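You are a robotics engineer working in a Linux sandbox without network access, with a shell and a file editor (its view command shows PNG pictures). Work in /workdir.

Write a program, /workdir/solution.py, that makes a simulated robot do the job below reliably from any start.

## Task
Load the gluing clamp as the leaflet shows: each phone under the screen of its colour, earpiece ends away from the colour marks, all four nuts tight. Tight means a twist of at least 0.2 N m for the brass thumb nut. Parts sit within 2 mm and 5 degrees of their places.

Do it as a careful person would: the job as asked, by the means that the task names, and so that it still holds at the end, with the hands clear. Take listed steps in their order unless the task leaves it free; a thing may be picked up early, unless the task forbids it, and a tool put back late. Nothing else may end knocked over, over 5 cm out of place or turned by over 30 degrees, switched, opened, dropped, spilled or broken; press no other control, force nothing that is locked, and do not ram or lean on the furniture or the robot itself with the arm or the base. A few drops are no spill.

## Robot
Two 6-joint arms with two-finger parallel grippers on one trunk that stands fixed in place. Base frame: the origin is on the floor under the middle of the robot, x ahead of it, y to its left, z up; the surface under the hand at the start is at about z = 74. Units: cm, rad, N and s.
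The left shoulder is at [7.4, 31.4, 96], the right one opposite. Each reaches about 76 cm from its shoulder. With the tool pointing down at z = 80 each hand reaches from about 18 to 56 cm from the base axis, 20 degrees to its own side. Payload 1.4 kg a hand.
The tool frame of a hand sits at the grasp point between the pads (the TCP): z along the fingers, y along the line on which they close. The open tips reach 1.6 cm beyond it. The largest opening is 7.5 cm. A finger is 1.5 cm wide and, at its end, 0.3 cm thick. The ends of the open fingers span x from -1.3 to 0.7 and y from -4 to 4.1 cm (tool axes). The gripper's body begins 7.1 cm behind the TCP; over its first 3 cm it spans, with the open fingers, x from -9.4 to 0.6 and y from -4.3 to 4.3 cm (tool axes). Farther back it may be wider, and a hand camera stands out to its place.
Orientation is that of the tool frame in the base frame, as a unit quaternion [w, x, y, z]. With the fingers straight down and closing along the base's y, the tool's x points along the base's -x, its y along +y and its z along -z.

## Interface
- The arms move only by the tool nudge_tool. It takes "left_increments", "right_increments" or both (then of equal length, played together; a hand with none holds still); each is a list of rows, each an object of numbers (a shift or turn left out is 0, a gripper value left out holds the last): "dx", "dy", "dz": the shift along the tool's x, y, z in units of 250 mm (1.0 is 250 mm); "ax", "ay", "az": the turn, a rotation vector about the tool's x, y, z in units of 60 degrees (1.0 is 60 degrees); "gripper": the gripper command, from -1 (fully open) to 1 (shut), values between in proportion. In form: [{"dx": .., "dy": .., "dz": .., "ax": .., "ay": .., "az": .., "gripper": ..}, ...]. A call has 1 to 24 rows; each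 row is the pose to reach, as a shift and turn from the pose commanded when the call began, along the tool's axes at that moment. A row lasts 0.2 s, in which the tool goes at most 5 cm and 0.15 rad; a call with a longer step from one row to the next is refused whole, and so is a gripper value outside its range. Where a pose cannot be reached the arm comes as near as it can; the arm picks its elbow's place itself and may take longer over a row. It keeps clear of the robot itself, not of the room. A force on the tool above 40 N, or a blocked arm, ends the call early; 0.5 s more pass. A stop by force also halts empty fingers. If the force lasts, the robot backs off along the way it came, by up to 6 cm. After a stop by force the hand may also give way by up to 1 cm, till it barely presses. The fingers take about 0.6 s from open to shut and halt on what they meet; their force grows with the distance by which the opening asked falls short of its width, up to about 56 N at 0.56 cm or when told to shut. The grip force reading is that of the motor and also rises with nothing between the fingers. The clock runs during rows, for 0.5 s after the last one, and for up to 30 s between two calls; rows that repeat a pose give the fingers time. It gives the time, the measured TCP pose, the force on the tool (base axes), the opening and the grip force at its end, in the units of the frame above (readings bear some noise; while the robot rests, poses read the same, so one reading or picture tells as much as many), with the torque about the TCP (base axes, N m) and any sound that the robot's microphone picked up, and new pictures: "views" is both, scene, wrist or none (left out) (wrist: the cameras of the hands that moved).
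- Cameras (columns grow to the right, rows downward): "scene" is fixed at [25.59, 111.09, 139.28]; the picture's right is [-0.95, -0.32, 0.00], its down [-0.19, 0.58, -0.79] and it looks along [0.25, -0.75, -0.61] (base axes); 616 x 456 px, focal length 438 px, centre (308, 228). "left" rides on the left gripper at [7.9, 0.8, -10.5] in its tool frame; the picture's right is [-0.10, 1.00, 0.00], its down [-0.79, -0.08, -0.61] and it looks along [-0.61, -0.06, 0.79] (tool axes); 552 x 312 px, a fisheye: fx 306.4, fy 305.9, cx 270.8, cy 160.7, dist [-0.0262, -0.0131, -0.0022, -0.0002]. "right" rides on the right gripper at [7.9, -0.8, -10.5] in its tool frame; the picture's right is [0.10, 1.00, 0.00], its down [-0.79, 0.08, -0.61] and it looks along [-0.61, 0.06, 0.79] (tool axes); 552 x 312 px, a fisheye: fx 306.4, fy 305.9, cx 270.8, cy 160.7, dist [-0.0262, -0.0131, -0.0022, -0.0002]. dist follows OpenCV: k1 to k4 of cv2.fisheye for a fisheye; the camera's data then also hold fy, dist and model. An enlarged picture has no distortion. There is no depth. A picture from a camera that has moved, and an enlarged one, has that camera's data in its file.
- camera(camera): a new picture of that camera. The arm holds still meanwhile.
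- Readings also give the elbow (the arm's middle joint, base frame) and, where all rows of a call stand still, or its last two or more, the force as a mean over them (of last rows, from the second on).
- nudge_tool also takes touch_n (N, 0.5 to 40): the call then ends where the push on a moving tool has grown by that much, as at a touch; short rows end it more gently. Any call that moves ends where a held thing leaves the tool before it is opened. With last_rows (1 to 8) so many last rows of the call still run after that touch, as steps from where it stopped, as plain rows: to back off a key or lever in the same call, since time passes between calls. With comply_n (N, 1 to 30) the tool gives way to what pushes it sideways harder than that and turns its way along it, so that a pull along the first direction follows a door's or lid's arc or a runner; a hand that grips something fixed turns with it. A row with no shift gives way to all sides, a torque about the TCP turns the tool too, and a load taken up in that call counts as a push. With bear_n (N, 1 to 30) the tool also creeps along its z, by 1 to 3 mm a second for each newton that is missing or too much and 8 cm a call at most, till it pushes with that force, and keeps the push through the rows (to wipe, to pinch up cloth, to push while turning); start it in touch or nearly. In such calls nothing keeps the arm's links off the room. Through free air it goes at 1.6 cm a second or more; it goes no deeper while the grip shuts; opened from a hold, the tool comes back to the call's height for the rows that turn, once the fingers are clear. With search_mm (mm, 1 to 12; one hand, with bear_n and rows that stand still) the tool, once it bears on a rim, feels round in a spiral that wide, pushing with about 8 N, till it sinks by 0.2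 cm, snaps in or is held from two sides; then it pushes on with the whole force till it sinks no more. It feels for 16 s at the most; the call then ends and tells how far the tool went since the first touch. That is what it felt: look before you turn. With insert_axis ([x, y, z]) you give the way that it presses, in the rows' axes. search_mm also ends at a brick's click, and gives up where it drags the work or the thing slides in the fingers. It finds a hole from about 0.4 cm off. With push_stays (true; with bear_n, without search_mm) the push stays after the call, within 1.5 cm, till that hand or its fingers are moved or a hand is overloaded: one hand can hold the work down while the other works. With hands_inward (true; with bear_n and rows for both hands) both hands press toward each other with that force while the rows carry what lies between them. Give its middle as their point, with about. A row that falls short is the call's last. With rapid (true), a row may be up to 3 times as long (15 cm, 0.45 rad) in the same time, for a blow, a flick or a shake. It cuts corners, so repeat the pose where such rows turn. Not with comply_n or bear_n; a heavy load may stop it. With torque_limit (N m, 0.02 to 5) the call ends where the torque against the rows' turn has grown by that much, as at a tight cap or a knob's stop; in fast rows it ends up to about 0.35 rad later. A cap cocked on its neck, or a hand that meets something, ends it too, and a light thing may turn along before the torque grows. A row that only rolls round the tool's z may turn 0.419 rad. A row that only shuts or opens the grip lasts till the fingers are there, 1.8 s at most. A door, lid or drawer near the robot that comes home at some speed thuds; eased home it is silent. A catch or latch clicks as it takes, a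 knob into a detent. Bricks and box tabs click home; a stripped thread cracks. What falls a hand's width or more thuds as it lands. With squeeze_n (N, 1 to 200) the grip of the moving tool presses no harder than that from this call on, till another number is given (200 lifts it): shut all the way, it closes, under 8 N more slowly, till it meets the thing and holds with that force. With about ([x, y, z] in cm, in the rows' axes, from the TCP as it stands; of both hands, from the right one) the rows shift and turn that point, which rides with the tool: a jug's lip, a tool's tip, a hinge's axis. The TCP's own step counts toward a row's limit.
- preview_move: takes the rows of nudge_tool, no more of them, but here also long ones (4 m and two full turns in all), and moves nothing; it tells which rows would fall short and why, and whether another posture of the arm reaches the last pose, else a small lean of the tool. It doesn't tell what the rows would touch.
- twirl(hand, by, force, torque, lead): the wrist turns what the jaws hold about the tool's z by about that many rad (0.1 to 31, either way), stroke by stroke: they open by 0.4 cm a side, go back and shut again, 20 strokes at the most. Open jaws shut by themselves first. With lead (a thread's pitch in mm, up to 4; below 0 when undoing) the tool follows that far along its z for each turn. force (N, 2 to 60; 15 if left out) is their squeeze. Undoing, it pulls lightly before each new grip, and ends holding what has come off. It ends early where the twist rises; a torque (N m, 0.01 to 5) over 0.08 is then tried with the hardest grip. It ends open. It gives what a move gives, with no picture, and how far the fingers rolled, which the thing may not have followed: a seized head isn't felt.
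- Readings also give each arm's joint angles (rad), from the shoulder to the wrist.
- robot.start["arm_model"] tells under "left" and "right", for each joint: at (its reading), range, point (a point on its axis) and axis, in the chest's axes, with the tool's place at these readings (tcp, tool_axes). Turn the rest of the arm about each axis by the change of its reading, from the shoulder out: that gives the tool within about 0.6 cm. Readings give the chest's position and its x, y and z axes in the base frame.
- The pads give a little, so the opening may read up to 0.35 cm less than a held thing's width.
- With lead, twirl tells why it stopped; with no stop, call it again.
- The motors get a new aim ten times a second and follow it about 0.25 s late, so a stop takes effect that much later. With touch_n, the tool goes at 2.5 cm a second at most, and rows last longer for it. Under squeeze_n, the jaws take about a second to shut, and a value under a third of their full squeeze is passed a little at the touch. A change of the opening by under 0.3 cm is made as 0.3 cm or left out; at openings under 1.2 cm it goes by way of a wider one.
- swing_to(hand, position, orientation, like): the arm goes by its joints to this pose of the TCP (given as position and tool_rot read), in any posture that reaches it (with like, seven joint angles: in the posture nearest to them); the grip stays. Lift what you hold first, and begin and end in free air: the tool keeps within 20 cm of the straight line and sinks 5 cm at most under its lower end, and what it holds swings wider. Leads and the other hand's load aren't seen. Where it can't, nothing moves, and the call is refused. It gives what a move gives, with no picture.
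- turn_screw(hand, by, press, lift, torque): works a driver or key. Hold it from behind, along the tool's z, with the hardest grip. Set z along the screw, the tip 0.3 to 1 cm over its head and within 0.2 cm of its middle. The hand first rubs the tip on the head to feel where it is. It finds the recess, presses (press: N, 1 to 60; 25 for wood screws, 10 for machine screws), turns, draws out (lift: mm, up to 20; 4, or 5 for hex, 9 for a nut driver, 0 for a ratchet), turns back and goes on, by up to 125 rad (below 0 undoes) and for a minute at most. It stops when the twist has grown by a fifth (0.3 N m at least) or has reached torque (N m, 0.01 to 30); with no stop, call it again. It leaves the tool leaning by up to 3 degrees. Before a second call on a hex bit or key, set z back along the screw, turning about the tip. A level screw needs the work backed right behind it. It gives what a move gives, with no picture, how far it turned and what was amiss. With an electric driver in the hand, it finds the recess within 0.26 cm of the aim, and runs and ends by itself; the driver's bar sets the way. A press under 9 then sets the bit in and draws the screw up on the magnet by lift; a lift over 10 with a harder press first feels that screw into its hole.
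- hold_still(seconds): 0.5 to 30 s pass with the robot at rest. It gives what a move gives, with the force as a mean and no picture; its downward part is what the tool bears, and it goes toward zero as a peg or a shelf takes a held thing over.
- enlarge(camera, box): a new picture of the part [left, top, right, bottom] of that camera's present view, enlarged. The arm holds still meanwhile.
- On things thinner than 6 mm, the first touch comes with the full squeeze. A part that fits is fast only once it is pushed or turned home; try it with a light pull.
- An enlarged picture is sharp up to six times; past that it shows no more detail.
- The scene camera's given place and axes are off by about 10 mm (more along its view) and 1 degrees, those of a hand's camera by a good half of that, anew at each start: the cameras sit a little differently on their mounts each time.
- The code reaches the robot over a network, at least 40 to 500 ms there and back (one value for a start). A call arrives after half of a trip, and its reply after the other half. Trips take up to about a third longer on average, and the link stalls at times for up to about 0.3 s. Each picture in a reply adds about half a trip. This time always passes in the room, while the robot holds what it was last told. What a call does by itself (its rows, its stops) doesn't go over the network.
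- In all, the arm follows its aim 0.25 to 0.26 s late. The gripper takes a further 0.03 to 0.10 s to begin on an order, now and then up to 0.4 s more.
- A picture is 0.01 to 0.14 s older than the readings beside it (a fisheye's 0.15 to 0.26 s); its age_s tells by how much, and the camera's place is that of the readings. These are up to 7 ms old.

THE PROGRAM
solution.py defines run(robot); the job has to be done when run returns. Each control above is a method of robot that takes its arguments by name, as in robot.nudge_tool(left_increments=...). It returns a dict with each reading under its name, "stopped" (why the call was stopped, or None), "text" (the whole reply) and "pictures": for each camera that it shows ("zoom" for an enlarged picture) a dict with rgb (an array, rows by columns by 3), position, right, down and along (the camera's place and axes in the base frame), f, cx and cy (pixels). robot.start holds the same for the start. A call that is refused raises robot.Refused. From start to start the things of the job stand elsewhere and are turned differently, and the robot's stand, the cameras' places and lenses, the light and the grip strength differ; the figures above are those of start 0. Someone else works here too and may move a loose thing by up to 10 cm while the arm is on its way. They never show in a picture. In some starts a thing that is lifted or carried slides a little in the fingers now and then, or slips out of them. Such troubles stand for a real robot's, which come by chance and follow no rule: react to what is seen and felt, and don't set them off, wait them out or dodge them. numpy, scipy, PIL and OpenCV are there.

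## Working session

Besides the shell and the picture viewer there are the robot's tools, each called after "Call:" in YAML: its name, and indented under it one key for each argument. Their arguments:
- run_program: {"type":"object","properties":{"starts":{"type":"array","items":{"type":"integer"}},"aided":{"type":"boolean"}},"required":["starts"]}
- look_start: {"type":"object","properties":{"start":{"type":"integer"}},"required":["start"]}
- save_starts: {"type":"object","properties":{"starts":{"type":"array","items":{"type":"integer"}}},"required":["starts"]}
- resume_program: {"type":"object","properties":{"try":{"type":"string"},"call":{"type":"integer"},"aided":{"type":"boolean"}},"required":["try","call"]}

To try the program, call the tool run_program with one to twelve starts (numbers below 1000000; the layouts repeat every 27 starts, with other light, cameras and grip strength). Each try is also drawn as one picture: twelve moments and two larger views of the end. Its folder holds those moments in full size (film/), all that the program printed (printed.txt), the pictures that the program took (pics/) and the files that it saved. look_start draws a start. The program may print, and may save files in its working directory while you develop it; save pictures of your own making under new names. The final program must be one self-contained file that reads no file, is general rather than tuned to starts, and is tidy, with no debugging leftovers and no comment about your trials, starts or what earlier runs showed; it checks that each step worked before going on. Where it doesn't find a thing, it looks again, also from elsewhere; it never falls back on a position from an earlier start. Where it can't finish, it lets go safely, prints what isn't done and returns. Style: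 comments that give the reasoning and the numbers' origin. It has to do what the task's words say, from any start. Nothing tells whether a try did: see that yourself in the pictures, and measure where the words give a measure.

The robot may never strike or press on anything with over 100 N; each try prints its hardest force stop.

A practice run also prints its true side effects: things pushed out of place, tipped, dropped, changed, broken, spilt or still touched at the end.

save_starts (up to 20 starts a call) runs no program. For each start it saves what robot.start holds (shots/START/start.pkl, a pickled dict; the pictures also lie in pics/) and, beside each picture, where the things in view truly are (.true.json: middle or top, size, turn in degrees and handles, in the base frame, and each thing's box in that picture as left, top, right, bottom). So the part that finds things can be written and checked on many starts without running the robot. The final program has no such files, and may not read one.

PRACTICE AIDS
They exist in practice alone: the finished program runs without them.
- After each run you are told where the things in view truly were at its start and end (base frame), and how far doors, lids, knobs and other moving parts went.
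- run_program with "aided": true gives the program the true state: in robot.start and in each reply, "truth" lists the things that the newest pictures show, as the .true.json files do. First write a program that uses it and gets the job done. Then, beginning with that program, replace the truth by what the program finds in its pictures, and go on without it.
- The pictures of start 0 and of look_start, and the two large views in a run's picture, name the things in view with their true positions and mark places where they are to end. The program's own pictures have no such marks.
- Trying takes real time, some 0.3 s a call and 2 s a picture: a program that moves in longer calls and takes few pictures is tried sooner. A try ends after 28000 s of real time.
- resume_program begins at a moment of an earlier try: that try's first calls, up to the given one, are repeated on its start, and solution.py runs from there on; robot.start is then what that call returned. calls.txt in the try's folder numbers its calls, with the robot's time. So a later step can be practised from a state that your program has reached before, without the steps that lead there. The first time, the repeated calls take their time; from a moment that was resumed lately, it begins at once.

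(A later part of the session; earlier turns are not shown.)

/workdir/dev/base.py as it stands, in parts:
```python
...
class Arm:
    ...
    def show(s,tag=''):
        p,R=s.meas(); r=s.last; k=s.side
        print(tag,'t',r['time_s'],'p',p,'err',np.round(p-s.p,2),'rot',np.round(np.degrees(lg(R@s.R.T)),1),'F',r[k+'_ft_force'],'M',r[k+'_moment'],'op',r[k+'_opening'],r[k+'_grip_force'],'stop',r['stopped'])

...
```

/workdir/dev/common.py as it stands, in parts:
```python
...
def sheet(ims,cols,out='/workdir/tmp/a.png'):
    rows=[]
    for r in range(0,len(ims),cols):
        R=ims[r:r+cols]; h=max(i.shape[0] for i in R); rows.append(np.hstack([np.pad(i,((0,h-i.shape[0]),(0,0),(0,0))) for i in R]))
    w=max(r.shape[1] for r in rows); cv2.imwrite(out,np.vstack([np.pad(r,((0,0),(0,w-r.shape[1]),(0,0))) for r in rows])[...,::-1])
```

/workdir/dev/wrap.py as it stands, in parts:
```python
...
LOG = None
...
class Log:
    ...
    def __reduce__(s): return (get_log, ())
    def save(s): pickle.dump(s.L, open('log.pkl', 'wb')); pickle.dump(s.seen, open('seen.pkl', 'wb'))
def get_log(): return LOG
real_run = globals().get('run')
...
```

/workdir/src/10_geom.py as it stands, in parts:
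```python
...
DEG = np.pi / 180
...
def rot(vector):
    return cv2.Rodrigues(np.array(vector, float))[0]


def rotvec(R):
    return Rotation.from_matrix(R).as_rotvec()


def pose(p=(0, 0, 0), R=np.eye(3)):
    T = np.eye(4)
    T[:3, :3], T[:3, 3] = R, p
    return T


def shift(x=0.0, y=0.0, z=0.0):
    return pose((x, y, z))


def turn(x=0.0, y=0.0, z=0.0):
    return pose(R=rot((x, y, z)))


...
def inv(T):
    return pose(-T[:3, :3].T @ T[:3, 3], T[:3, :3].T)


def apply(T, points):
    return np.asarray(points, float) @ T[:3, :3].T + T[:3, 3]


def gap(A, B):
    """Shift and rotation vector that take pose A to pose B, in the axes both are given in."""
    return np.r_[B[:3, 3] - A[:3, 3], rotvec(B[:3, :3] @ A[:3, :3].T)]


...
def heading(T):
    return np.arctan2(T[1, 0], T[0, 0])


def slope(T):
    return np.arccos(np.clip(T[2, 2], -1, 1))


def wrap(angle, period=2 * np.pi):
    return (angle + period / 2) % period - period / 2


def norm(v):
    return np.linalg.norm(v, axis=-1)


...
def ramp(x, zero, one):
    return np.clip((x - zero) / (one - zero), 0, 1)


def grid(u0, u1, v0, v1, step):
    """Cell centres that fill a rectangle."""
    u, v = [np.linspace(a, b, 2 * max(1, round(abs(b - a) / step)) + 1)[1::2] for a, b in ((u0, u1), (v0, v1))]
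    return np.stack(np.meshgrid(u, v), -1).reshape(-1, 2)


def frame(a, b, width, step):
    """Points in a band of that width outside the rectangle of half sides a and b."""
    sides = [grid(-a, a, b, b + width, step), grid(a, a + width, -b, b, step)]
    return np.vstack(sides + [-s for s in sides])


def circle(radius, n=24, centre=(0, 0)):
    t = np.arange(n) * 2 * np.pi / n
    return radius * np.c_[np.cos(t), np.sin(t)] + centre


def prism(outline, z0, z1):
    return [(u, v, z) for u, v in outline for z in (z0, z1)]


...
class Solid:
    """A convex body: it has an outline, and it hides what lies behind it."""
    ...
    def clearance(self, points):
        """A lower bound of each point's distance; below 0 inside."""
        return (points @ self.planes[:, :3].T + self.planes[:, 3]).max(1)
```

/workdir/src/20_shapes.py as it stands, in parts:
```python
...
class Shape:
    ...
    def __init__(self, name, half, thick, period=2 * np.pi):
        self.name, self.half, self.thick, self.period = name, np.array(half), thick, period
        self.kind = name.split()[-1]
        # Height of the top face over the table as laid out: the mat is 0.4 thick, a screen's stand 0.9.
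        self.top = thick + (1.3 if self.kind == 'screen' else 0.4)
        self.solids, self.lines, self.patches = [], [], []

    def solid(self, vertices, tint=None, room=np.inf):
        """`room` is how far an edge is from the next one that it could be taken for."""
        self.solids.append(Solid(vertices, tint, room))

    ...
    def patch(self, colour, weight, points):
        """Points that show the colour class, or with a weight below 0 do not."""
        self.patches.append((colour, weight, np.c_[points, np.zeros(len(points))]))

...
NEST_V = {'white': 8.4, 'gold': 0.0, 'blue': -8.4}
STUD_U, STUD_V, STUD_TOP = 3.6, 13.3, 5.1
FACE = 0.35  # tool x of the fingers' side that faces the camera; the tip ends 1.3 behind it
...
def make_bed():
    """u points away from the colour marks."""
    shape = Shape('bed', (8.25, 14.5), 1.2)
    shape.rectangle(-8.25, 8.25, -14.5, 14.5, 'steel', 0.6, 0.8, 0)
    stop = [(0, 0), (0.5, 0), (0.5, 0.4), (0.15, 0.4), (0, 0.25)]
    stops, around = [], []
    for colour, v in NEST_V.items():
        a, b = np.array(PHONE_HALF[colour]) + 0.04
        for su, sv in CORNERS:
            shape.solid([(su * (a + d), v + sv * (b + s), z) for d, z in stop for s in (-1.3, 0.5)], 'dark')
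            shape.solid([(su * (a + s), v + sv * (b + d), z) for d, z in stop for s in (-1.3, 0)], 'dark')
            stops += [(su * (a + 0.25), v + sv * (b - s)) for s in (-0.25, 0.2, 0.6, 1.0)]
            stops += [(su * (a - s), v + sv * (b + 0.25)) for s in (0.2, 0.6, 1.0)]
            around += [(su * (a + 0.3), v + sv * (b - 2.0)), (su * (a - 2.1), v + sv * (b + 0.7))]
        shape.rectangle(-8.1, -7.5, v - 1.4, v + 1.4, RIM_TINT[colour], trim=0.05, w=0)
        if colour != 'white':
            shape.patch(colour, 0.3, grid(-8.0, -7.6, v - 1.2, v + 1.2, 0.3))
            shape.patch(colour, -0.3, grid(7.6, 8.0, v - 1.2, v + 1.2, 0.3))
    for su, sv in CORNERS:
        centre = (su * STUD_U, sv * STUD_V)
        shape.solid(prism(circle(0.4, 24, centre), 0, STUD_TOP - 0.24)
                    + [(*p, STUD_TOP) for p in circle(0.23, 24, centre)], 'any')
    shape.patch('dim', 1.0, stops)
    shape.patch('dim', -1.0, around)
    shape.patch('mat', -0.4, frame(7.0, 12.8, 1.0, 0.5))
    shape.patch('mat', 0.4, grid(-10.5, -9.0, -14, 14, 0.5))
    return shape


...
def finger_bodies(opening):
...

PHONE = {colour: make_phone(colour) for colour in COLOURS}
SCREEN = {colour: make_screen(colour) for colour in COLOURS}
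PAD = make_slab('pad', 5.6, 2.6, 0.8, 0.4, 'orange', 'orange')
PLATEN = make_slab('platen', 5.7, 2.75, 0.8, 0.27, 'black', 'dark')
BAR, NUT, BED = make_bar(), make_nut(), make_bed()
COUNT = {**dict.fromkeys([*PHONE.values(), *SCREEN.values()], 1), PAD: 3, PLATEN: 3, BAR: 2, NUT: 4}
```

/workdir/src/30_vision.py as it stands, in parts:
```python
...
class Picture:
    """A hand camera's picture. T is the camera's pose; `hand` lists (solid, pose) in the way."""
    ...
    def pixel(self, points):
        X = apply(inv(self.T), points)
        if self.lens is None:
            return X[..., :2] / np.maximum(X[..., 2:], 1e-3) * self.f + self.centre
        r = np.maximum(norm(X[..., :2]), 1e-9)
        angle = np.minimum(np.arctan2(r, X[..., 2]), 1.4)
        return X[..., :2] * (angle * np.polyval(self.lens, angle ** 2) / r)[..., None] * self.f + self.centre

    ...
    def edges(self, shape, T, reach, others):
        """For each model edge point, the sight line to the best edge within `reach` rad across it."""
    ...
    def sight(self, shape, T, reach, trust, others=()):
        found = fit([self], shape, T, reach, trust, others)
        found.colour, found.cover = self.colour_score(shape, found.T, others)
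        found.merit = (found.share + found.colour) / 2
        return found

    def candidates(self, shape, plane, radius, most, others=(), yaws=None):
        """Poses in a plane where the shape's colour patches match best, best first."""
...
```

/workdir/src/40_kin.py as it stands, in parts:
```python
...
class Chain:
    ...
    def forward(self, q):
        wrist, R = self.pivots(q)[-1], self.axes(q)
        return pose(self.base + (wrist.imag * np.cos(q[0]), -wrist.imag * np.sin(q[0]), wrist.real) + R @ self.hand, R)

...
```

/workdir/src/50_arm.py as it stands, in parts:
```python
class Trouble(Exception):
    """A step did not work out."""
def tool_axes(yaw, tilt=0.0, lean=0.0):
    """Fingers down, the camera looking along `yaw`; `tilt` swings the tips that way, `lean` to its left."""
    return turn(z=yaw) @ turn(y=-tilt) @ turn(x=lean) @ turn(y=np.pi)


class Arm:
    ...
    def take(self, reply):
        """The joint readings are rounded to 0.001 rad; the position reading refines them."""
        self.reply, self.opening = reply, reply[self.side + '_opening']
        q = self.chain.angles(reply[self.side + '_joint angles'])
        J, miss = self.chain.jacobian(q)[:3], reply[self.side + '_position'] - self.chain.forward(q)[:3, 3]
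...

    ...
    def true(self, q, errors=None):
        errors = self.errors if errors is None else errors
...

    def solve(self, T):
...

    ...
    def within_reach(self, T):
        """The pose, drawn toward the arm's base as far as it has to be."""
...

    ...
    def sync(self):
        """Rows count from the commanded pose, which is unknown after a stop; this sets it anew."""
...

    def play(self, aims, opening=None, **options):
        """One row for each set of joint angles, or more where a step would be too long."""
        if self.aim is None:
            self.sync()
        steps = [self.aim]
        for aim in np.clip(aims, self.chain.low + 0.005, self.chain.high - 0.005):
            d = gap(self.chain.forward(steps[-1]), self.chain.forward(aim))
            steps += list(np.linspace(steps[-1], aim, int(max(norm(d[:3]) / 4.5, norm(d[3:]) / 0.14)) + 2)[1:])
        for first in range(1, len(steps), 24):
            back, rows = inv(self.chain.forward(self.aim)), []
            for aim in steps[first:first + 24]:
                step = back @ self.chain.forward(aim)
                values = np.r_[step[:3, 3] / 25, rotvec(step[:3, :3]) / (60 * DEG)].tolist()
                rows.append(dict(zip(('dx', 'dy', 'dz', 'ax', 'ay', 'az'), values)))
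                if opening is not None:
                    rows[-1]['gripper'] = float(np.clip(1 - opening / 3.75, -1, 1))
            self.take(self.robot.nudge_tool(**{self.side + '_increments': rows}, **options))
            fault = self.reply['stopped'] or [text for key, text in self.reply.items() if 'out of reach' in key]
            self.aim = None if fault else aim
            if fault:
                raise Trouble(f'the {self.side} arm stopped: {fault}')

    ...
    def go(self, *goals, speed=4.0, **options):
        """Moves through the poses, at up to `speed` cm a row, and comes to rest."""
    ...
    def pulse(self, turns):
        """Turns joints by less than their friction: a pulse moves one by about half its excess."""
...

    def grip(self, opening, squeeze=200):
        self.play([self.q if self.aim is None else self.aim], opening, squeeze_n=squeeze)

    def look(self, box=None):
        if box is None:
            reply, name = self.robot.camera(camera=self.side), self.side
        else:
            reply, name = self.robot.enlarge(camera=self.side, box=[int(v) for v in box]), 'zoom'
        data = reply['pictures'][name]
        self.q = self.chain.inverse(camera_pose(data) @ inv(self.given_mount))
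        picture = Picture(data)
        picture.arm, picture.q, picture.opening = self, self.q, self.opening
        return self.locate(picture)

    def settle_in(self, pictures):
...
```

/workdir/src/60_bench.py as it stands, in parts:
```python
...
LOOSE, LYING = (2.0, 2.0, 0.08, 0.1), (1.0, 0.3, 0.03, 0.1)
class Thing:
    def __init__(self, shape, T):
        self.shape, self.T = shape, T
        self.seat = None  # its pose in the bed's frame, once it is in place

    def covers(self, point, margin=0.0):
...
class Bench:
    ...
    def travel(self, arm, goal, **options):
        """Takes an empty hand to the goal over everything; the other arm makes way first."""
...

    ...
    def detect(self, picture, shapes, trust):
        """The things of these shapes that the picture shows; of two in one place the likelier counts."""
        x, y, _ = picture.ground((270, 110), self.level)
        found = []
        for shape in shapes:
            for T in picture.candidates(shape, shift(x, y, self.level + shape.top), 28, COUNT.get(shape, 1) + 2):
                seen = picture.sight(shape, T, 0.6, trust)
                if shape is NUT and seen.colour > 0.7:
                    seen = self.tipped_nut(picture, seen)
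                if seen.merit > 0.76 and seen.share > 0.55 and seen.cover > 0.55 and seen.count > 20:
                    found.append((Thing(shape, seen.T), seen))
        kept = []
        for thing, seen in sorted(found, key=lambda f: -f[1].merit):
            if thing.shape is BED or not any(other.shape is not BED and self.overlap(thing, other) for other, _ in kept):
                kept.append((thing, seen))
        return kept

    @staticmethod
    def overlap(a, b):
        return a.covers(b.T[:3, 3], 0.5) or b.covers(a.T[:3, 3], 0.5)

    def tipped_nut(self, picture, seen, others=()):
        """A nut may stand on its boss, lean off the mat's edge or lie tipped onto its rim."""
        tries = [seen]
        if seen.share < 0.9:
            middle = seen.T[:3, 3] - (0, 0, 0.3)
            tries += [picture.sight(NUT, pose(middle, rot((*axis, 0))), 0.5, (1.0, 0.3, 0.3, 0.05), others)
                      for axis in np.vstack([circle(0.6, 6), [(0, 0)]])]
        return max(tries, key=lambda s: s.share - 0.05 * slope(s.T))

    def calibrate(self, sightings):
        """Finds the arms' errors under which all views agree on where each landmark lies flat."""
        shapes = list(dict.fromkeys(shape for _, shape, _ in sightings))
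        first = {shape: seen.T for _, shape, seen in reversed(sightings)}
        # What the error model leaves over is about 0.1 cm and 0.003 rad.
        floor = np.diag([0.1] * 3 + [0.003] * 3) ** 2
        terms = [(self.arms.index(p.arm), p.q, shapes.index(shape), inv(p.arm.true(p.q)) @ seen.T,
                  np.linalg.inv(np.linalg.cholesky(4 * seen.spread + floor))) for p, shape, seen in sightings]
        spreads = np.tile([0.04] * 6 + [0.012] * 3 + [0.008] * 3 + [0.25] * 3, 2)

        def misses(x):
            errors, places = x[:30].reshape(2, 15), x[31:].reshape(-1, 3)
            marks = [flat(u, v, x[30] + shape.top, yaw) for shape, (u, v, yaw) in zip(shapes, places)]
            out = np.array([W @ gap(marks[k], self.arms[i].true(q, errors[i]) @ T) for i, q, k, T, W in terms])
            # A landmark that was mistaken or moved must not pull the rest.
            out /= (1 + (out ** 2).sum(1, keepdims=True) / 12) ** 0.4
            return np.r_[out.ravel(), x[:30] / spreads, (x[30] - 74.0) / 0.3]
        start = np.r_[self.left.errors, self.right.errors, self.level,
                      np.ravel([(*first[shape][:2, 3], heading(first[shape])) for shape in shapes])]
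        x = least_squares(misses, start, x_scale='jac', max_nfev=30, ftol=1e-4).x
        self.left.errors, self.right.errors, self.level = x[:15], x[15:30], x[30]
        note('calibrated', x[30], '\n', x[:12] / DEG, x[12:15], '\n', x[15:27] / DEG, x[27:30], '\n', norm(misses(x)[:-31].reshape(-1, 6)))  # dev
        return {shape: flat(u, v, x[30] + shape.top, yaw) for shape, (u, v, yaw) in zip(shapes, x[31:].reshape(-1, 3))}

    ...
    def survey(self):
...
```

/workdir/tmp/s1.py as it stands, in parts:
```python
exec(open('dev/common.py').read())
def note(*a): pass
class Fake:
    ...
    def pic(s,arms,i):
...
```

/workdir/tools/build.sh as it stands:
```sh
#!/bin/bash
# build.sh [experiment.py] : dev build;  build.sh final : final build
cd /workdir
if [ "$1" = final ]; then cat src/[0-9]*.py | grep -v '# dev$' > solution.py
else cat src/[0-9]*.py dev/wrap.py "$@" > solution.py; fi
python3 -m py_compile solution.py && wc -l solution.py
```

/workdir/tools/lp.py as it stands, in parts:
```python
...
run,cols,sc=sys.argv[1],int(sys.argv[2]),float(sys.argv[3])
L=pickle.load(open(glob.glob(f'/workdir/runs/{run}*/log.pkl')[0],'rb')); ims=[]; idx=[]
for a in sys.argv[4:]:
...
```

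```bash
cd /workdir; python3 - <<'E'
s=open('/workdir/src/60_bench.py').read()
s=s.replace("""                if shape is NUT and seen.colour > 0.7:
                    seen = self.tipped_nut(picture, seen)
""","""                if seen.colour > 0.6:
                    seen = self.other_ways(picture, shape, seen, trust)
""")
old=s[s.index("    def tipped_nut"):s.index("    def calibrate")]
s=s.replace(old,'''    @staticmethod
    def other_ways(picture, shape, seen, trust, others=()):
        """The templates tell neither a screen's ends apart, nor how a nut leans or lies on its rim."""
        tries = [seen]
        if shape.kind == 'screen':
            tries.append(picture.sight(shape, seen.T @ turn(z=np.pi), 0.4, trust, others))
        if shape is NUT and seen.share < 0.9:
            middle = seen.T[:3, 3] - (0, 0, 0.3)
            tries += [picture.sight(NUT, pose(middle, rot((*axis, 0))), 0.5, (1.0, 0.3, 0.3, 0.05), others)
                      for axis in np.vstack([circle(0.6, 6), [(0, 0)]])]
        return max(tries, key=lambda s: s.share - 0.05 * slope(s.T))

''')
s=s.replace("""        self.seat = None  # its pose in the bed's frame, once it is in place
""","""        self.seat = None  # its pose in the bed's frame, once it is in place
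""")
s+='''
    def bodies(self, but=None):
        """What may hide a thing's edges."""
        return [(t.shape.solids[0], t.T) for t in self.things if t is not but]

    def spot(self, picture, thing, radius, trust=LYING):
        """Looks for a thing within the radius of its last place, and takes the nearest good match."""
        shape, found = thing.shape, []
        others = [body for body in self.bodies(thing) if 2 < norm((body[1] - thing.T)[:3, 3]) < 16 and radius < 5]
        yaws = heading(thing.T) + np.arange(-3, 4) * 0.6 / norm(shape.half) if radius < 5 and shape.period else None
        for T in picture.candidates(shape, shift(*thing.T[:3, 3]), radius, 3, others, yaws) + [thing.T]:
            seen = self.other_ways(picture, shape, picture.sight(shape, T, 0.5, trust, others), trust, others)
            taken = any(t is not thing and t.shape is shape and norm((t.T - seen.T)[:2, 3]) < 1.5 for t in self.things)
            note('  spot?', shape.name, seen.share, seen.colour, seen.cover, seen.count, gap(thing.T, seen.T))  # dev
            if seen.share > 0.55 and seen.merit > 0.66 and seen.cover > 0.35 and seen.count > 30 and not taken:
                found.append(seen)
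        if found:
            seen = max(found, key=lambda s: s.merit - 0.01 * norm((s.T - thing.T)[:2, 3]))
            shown(picture, shape, seen)  # dev
            thing.T = seen.T
        return bool(found)

    def spot_bed(self, picture):
        """Refreshes the bed's pose, and with it those of the things in place on it."""
        others = self.bodies()
        seen = picture.sight(BED, self.bed.T, 0.5, (0.5, 0.3, 0.015, 0.03), others)
        if seen.share < 0.7:
            tries = picture.candidates(BED, self.bed.T, 6, 2, others, np.arange(-8, 9) * 0.03)
            seen = max([seen] + [picture.sight(BED, T, 0.6, (1.0, 0.3, 0.015, 0.05), others) for T in tries],
                       key=lambda s: s.share)
        note('  bed', seen.share, seen.count, gap(self.bed.T, seen.T), np.sqrt(np.diag(seen.spread))[:3])  # dev
        shown(picture, BED, seen)  # dev
        if seen.share < 0.5 or seen.count < 50:
            return False
        self.bed.T = seen.T
        for thing in self.things:
            if thing.seat is not None:
                thing.T = self.bed.T @ thing.seat
        return True

    def obstacles(self, but):
        """Points on everything that a hand could run into."""
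        points = [apply(t.T, t.shape.skin) for t in self.things + [self.bed] if t is not but]
        # The front edge of the robot's trunk, as preview_move reports it.
        return np.vstack(points + [np.c_[np.full(100, 14.0), np.arange(-50, 50), np.full(100, 82.0)]])
'''
open('/workdir/src/60_bench.py','w').write(s)
s=open('/workdir/src/20_shapes.py').read()
s=s.replace("""        self.solids, self.lines, self.patches = [], [], []
""","""        self.solids, self.lines, self.patches = [], [], []
        a, b = half
        skin = circle(a, 16) if period == 0 else np.vstack([frame(a - 0.1, b - 0.1, 0.2, 0.5), grid(-a, a, -b, b, 1.0)])
        self.skin = np.c_[skin, np.zeros(len(skin))]
""")
s=s.replace("""    shape.patch('dim', 1.0, stops)
""","""        shape.skin = np.vstack([shape.skin] + [(*p, w) for p in circle(0.4, 8, centre) for w in (1, 2, 3, 4, STUD_TOP)])
    shape.skin = np.vstack([shape.skin, np.c_[stops, np.full(len(stops), 0.4)]])
    shape.patch('dim', 1.0, stops)
""")
s=s.replace("PHONE = {colour","CAMERA_BODY = Solid(prism([(x, y) for x in (6.5, 12) for y in (-2.5, 2.5)], -14, -9))\nPHONE = {colour")
open('/workdir/src/20_shapes.py','w').write(s)
s=open('/workdir/src/50_arm.py').read()
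s=s.replace("""    def grip(self,""",'''    def turns_to(self, held, goal):
        """Turns of the shoulder and the wrist that give a frame on the tool the goal's place and heading."""
        T, joints, turns = self.T @ held, [1, 3, 4, 5], np.zeros(6)
        J = np.array([gap(T, self.true(self.q + d) @ held) for d in 1e-4 * np.eye(6)[joints]]).T / 1e-4
        turns[joints] = np.linalg.solve(J[[0, 1, 2, 5]], gap(T, goal)[[0, 1, 2, 5]])
        return turns

    def trim(self, held, goal, within):
        """Sets the wrist so that the shoulder alone will land the frame `within` cm of the goal."""
        for count in range(12):
            # The levers, in cm, by which the wrist's joints move the ends of a part.
            turns = self.turns_to(held, goal)
            turns *= np.abs(turns) * (0, 0, 0, 30, 24, 10) > within
            if not turns.any():
                break
            self.pulse(turns)
        return count

    def lower(self, depth):
        """Sinks by the shoulder alone, a little past the depth: the soft arm then presses with 1 to 3 N."""
        drop = self.T[2, 3] - self.true(self.q + (0, 0.01, 0, 0, 0, 0))[2, 3]
        # From rest, the shoulder needs 0.8 degrees more than its lag to set off.
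        push = np.eye(6)[1] * (max(0.01 * depth / drop + 0.3 * DEG, 0.9 * DEG) + self.lag[1, 1])
        before = self.T  # dev
        self.play(self.q + np.outer((0.5, 0.7, 0.85, 1, 1, 1), push))
        note('lower', depth, push[1] / DEG, gap(before, self.T), self.reply[self.side + '_ft_force'])  # dev

    def allows(self, T):
        """Whether the robot, which keeps clear of itself, has a posture for the pose."""
        if self.aim is None:
            self.sync()
        reply = self.robot.preview_move(**{self.side + '_increments': [self.row(self.solve(T))]})
        return 'no clear posture' not in reply['text']

    def grip(self,''')
old=s[s.index("        for first in range(1, len(steps), 24):"):s.index("            fault = ")]
s=s.replace(old,"""        jaws = {} if opening is None else {'gripper': float(np.clip(1 - opening / 3.75, -1, 1))}
        for first in range(1, len(steps), 24):
            part = steps[first:first + 24]
            rows = [{**self.row(aim), **jaws} for aim in part]
            self.take(self.robot.nudge_tool(**{self.side + '_increments': rows}, **options))
""").replace("self.aim = None if fault else aim","self.aim = None if fault else part[-1]")
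s=s.replace("""    def play(self,""",'''    def row(self, aim):
        step = inv(self.chain.forward(self.aim)) @ self.chain.forward(aim)
        values = np.r_[step[:3, 3] / 25, rotvec(step[:3, :3]) / (60 * DEG)].tolist()
        return dict(zip(('dx', 'dy', 'dz', 'ax', 'ay', 'az'), values))

    def play(self,''')
s=s.replace("self.play([self.q if self.aim is None else self.aim], opening, squeeze_n=squeeze)","self.play([self.q, self.q], opening, squeeze_n=squeeze)")
s=s.replace("        picture.arm, picture.q, picture.opening = self, self.q, self.opening\n","        picture.arm, picture.q, picture.opening = self, self.q, self.opening\n        picture.n = LOG and LOG.n  # dev\n")
open('/workdir/src/50_arm.py','w').write(s)
s=open('/workdir/dev/wrap.py').read()
s=s.replace("def get_log()","""def shown(p, shape, seen): LOG.seen.append((p.n, shape.name, inv(p.T) @ seen.T, seen.share, inv(p.hand[0][1]) @ p.T, p.opening))
def get_log()""")
open('/workdir/dev/wrap.py','w').write(s)
s=open('/workdir/tmp/s1.py').read()
s=s.replace("def note(*a): pass","LOG=None\ndef note(*a): pass\ndef shown(*a): pass")
open('/workdir/tmp/s1.py','w').write(s)
E
cat > src/70_hands.py <<'E'


# ---------------------------------------------------------------- moving the parts

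TIP = np.array([FACE, 0, 1.6])  # between the fingers' lowest corners
SQUEEZE = {'phone': 20, 'screen': 12, 'pad': 6, 'platen': 20, 'bar': 50, 'nut': 20}
CLOSE_UP = (115, 0, 427, 312)  # the square of the fisheye's picture round the fingers


def lifted(T, height):
    return shift(z=height) @ T


def pinch(shape, along, yaw, tilt, lean=0.0):
    """The tool's pose in a flat part's frame, with the tips level with its underside."""
    return shift(z=-shape.thick) @ turn(z=yaw) @ shift(along) @ tool_axes(0, tilt, lean) @ shift(*-TIP)


def pinches(shape):
    """Ways to hold a flat part across its width, each with a cost, cheapest first."""
    ways = []
    for tilt in np.array([0, 8, 16, 23, 29, 34, 39]) * DEG:
        for along in np.arange(-3.5, 1.6, 0.5) * (2 if shape is BAR else 1):
            # The patch of contact lies ahead of the tips' corners, the less so the more they tilt.
            # A hold a little short of the middle lets the camera see both ends.
            cost = (tilt / 0.5) ** 2 + ((along + 1.5 - tilt) / (shape.half[0] / 2.5)) ** 2
            for lean in (0, -0.05, 0.05, -0.1, 0.1) if shape is BAR else (0,):
                ways += [(cost + 30 * abs(lean), pinch(shape, along, yaw, tilt, lean)) for yaw in (0, np.pi)]
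    return sorted(ways, key=lambda way: way[0])


class Hands(Bench):
    """Picks flat parts up and lays them down."""

    def span(self, shape):
        """The opening to go round a part: little, for there is little room beside the studs."""
        return 2 * shape.half[1] + 0.9

    def pose_cost(self, arm, T, opening, obstacles):
        """How awkward a tool pose is; infinite where it is out of reach or runs into something."""
        slack = min(arm.slack(arm.solve(P)) for P in (T, lifted(T, 2)))
        if slack < 0:
            return np.inf
        above = obstacles[(obstacles[:, 2] > apply(T, TIP)[2] + 0.3) & (norm(obstacles[:, :2] - T[:2, 3]) < 19)]
        points = apply(inv(T), above)
        room = min(body.clearance(points).min(initial=9) for body in finger_bodies(opening) + [CAMERA_BODY])
        return np.inf if room < -0.15 else 3 * ramp(room, 0.7, -0.15) ** 2 + 1.5 * ramp(slack, 0.3, 0) ** 2

    def best_hold(self, arm, thing, start, end):
        """The cheapest (cost, hold, end pose) to take a thing from one pose to another, or None."""
        obstacles, opening, best = self.obstacles(thing), self.span(thing.shape), (np.inf,)
        ends = [end] + [end @ turn(z=np.pi)] * (thing.shape.period < 4)
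        for cost, hold in pinches(thing.shape):
            if cost > best[0]:
                break
            cost += self.pose_cost(arm, start @ hold, opening, obstacles)
            for T in ends if cost < best[0] else ():
                total = cost + self.pose_cost(arm, T @ hold, opening, obstacles)
                if total < best[0]:
                    best = total, hold, T
        return best if best[0] < np.inf else None

    def hover(self, arm, held, goal, height):
        """Comes down onto a height over the goal; from the same side each time, the lag is the same."""
        T = goal @ inv(held)
        above = [arm.within_reach(lifted(T, height + 1.5))] * int((arm.T - T)[2, 3] < height + 1.2)
        arm.go(*above, lifted(T, height), speed=1.5)

    def approach(self, arm, thing, hold):
        """Looks at a thing from over the hold. False where it lies too differently for the plan."""
        planned = thing.T
        self.travel(arm, arm.within_reach(lifted(thing.T @ hold @ shift(1.0, 0, -1.5), 3.0)), opening=self.span(thing.shape))
        picture = arm.look()
        if not (self.spot(picture, thing, 2.5) or self.spot(picture, thing, 13)):
            raise Trouble(f'the {thing.shape.name} is not where it was')
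        d = gap(planned, thing.T)
        return norm(d[:2]) < 1.2 and abs(wrap(d[5], thing.shape.period)) < 0.1

    def pick(self, arm, thing, hold):
        """Returns the thing's pose in the tool frame."""
        shape, back = thing.shape, inv(hold)
        self.hover(arm, back, thing.T, shape.thick + 0.5)
        if not self.spot(arm.look(CLOSE_UP), thing, 1.5):
            raise Trouble(f'the {shape.name} is not between the fingers')
        arm.trim(back, thing.T, 0.12)
        arm.lower((arm.T @ back - thing.T)[2, 3] - (0.15 if shape.kind == 'screen' else 0))
        self.spot(arm.look(CLOSE_UP), thing, 1.0)
        note('before grip', gap(thing.T @ hold, arm.T))  # dev
        arm.grip(0, SQUEEZE[shape.kind])
        note('gripped', arm.opening, arm.reply[arm.side + '_grip_force'], gap(thing.T @ hold, arm.T))  # dev
        if abs(arm.opening + 0.1 - 2 * shape.half[1]) > 0.5:
            raise Trouble(f'the fingers missed the {shape.name}')
        held = inv(arm.T) @ thing.T
        held[1, 3] = 0
        arm.go(arm.within_reach(lifted(arm.T, 2.5)), speed=1.5)
        return self.spot_held(arm, arm.look(CLOSE_UP), thing, held)

    def spot_held(self, arm, picture, thing, held):
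        """Refreshes the pose in the hand: a part may slide along the fingers or tip between them."""
        thing.T, trust = arm.T @ held, (0.3, 0.3, 0.05, 0.03)
        seen = picture.sight(thing.shape, thing.T, 0.3, trust)
        if seen.share < 0.75:
            guesses = [thing.T @ shift(u, 0, w) @ turn(y=tip) for u in (-1.2, -0.5, 0, 0.5, 1.2)
                       for w in (0, -0.4) for tip in (-0.25, -0.1, 0, 0.1, 0.25)]
            seen = max([seen] + [picture.sight(thing.shape, T, 0.4, trust) for T in guesses], key=lambda s: s.share)
        note('  held', seen.share, seen.colour, seen.count, gap(thing.T, seen.T), np.sqrt(np.diag(seen.spread))[:3])  # dev
        shown(picture, thing.shape, seen)  # dev
        if seen.share < 0.5:
            raise Trouble(f'the {thing.shape.name} is not seen in the fingers')
        thing.T = seen.T
        return inv(arm.T) @ seen.T

    def carry(self, arm, thing, held, goal):
        """Low over the mat and round the studs, by a lane before the bed, so a slip does no harm."""
        ends = arm.T @ held, goal
        z = max(T[2, 3] for T in ends) + 2.5
        a, b = (apply(inv(self.bed.T), T[:3, 3]) for T in ends)
        stops = [(a, ends[0])] if z > ends[0][2, 3] + 3.3 else []
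        if abs(b[1]) < 16 and abs(a[1]) > 16:
            stops += [((-14, np.sign(a[1]) * 21, 0), goal), ((-14, b[1] / 2, 0), goal), ((-5, b[1] * 0.7, 0), goal)]
        arm.go(*[arm.within_reach(pose((*apply(self.bed.T, p)[:2], z), T[:3, :3]) @ inv(held)) for p, T in stops],
               arm.within_reach(lifted(goal, 2.5) @ inv(held)))

    def put(self, arm, thing, held, seat):
        """Lays the held thing at a pose given in the bed's frame."""
        def look():
            nonlocal held
            picture = arm.look(CLOSE_UP)
            held = self.spot_held(arm, picture, thing, held)
            self.spot_bed(picture)
            miss = gap(self.bed.T @ seat, thing.T)
            note('miss', miss * [1, 1, 1, 57, 57, 57])  # dev
            return miss
        self.carry(arm, thing, held, self.bed.T @ seat)
        look()
        self.hover(arm, held, self.bed.T @ seat, 0.7)
        for _ in range(4):
            miss = look()
            if arm.trim(held, self.bed.T @ seat, 0.04) == 0:
                break
        arm.lower(miss[2])
        look()
        arm.look()
        arm.grip(self.span(thing.shape))
        picture = arm.look(CLOSE_UP)
        self.spot(picture, thing, 1.0)
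        self.spot_bed(picture)
        note('released', gap(self.bed.T @ seat, thing.T) * [1, 1, 1, 57, 57, 57])  # dev
        arm.go(arm.within_reach(lifted(arm.T, 4)), speed=1.5)
        thing.seat = inv(self.bed.T) @ thing.T
        return thing
E
cat > dev/x3.py <<'E'
def experiment(robot):
    H = Hands(robot); H.survey(); L = H.left
    for shape, c, w in [(PHONE[c], c, 0.8) for c in ('gold', 'blue')] + [(SCREEN[c], c, 1.1) for c in ('blue',)] + [(PAD, 'blue', 1.9), (PLATEN, 'blue', 2.7)]:
        seat = shift(0, NEST_V[c], w)
        for i in range(3):
            plans = [(H.best_hold(L, t, t.T, H.bed.T @ seat), t) for t in H.things if t.shape is shape and t.seat is None]
            (cost, hold, end), thing = min([p for p in plans if p[0]], key=lambda p: p[0][0])
            note('PLAN', shape.name, cost, hold[:3, 3], slope(hold) / DEG)
            if H.approach(L, thing, hold): break
        held = H.pick(L, thing, hold)
        H.put(L, thing, held, seat @ turn(z=np.pi * round(abs(heading(inv(H.bed.T) @ end)) / np.pi)))
E
cat > tools/ov.py <<'E'
"usage: ov.py run cols scale idx|a:b ... : logged pictures with the fitted models -> tmp/a.png"
exec(open('/workdir/dev/common.py').read())
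run,cols,sc=sys.argv[1],int(sys.argv[2]),float(sys.argv[3]); d=glob.glob(f'/workdir/runs/{run}*/')[0]
L=pickle.load(open(d+'log.pkl','rb')); S=pickle.load(open(d+'seen.pkl','rb')); ims=[]; idx=[]
SH={s.name:s for s in [BED,*COUNT]}
for a in sys.argv[4:]:
    idx+=list(range(int(a.split(':')[0]),min(len(L),int(a.split(':')[1])+1))) if ':' in a else [int(a)]
for i in idx:
    for k,p in L[i][3].items():
        p['rgb']=cv2.imdecode(p['png'],1); mine=[s for s in S if s[0]==i]; pic=Picture(p)
        if mine: pic.hand=[(b,inv(mine[0][4])) for b in finger_bodies(mine[0][5])]
        im=pic.rgb.copy()
        for s in mine:
            others=[(SH[o[1]].solids[0],o[2]) for o in mine if o[1]!=s[1] and o[1]!='bed']
            e=pic.edges(SH[s[1]],s[2],.004,others)
            if e is None: continue
            P,al,rays,g,w=e; uv=pic.pixel(apply(s[2],P)); q=pic.pixel(rays*10)
            for a,b,ww in zip(uv,q,w): cv2.circle(im,tuple(int(v) for v in (a-.5)*16),12,(0,255,0) if ww>0 and norm(a-b)<1.2 else (255,0,255),-1,cv2.LINE_AA,4)
        im=cv2.resize(im,None,fx=sc,fy=sc,interpolation=cv2.INTER_AREA if sc<1 else cv2.INTER_CUBIC)
        cv2.putText(im,f'{i} '+' '.join('%s %d'%(s[1].split()[-1],100*s[3]) for s in mine),(4,14),0,.5,(255,255,0),1); ims.append(im)
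sheet(ims,cols)
E
tools/build.sh dev/x3.py
```

```text
1267 solution.py
```

Call:
run_program:
  starts: [0]

```text
start 0: the program ran to its end; ended at 392 s after 234 calls; force stops 0; side effects: none; picture: runs/013_start0/film.png
truly, at the start (base frame, cm): gluing clamp bed middle [51.7, 30.0, 77.6], turned -90.0 degrees; open white phone middle [35.2, 60.7, 74.8], turned 94.0 degrees; white replacement screen middle [37.1, 9.0, 75.4], turned -90.0 degrees; orange foam pad middle [53.3, 69.0, 74.8], turned -90.0 degrees; black platen middle [53.3, 9.0, 74.8], turned -90.0 degrees; open gold phone middle [37.1, 51.0, 74.8], turned -90.0 degrees; gold replacement screen middle [37.1, -9.0, 75.4], turned -90.0 degrees; orange foam pad middle [49.4, 59.3, 74.8], turned -102.0 degrees; black platen middle [59.9, -4.4, 74.8], turned 83.0 degrees; open blue phone middle [35.8, 73.0, 74.8], turned -110.0 degrees; blue replacement screen middle [37.1, 0.0, 75.4], turned -90.0 degrees; orange foam pad middle [53.3, 51.0, 74.8], turned -90.0 degrees; black platen middle [54.3, -18.8, 74.6], turned 160.0 degrees; red clamp bar middle [39.5, 30.0, 74.9], turned -90.0 degrees; red clamp bar middle [34.9, 30.0, 74.9], turned -90.0 degrees; brass thumb nut middle [28.2, 40.0, 75.1], turned -109.0 degrees
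truly, at the end (base frame, cm): gluing clamp bed middle [51.7, 30.0, 77.6], turned -90.0 degrees; open white phone middle [35.2, 60.0, 74.8], turned 87.0 degrees; white replacement screen middle [37.1, 9.0, 75.4], turned -90.0 degrees; orange foam pad middle [53.3, 69.0, 74.8], turned -90.0 degrees; black platen middle [51.2, 21.5, 77.9], turned -90.0 degrees; open gold phone middle [51.7, 30.0, 76.2], turned -90.0 degrees; gold replacement screen middle [37.1, -9.0, 75.4], turned -90.0 degrees; orange foam pad middle [49.4, 59.3, 74.8], turned -102.0 degrees; black platen middle [59.9, -4.4, 74.8], turned 83.0 degrees; open blue phone middle [51.7, 21.6, 76.2], turned -90.0 degrees; blue replacement screen middle [51.6, 21.5, 76.6], turned -90.0 degrees; orange foam pad middle [51.5, 21.6, 77.1], turned -91.0 degrees; black platen middle [54.3, -18.8, 74.6], turned 160.0 degrees; red clamp bar middle [39.5, 30.0, 74.9], turned -90.0 degrees; red clamp bar middle [34.9, 30.0, 74.9], turned -90.0 degrees; brass thumb nut middle [28.2, 40.0, 75.1], turned -109.0 degrees
```

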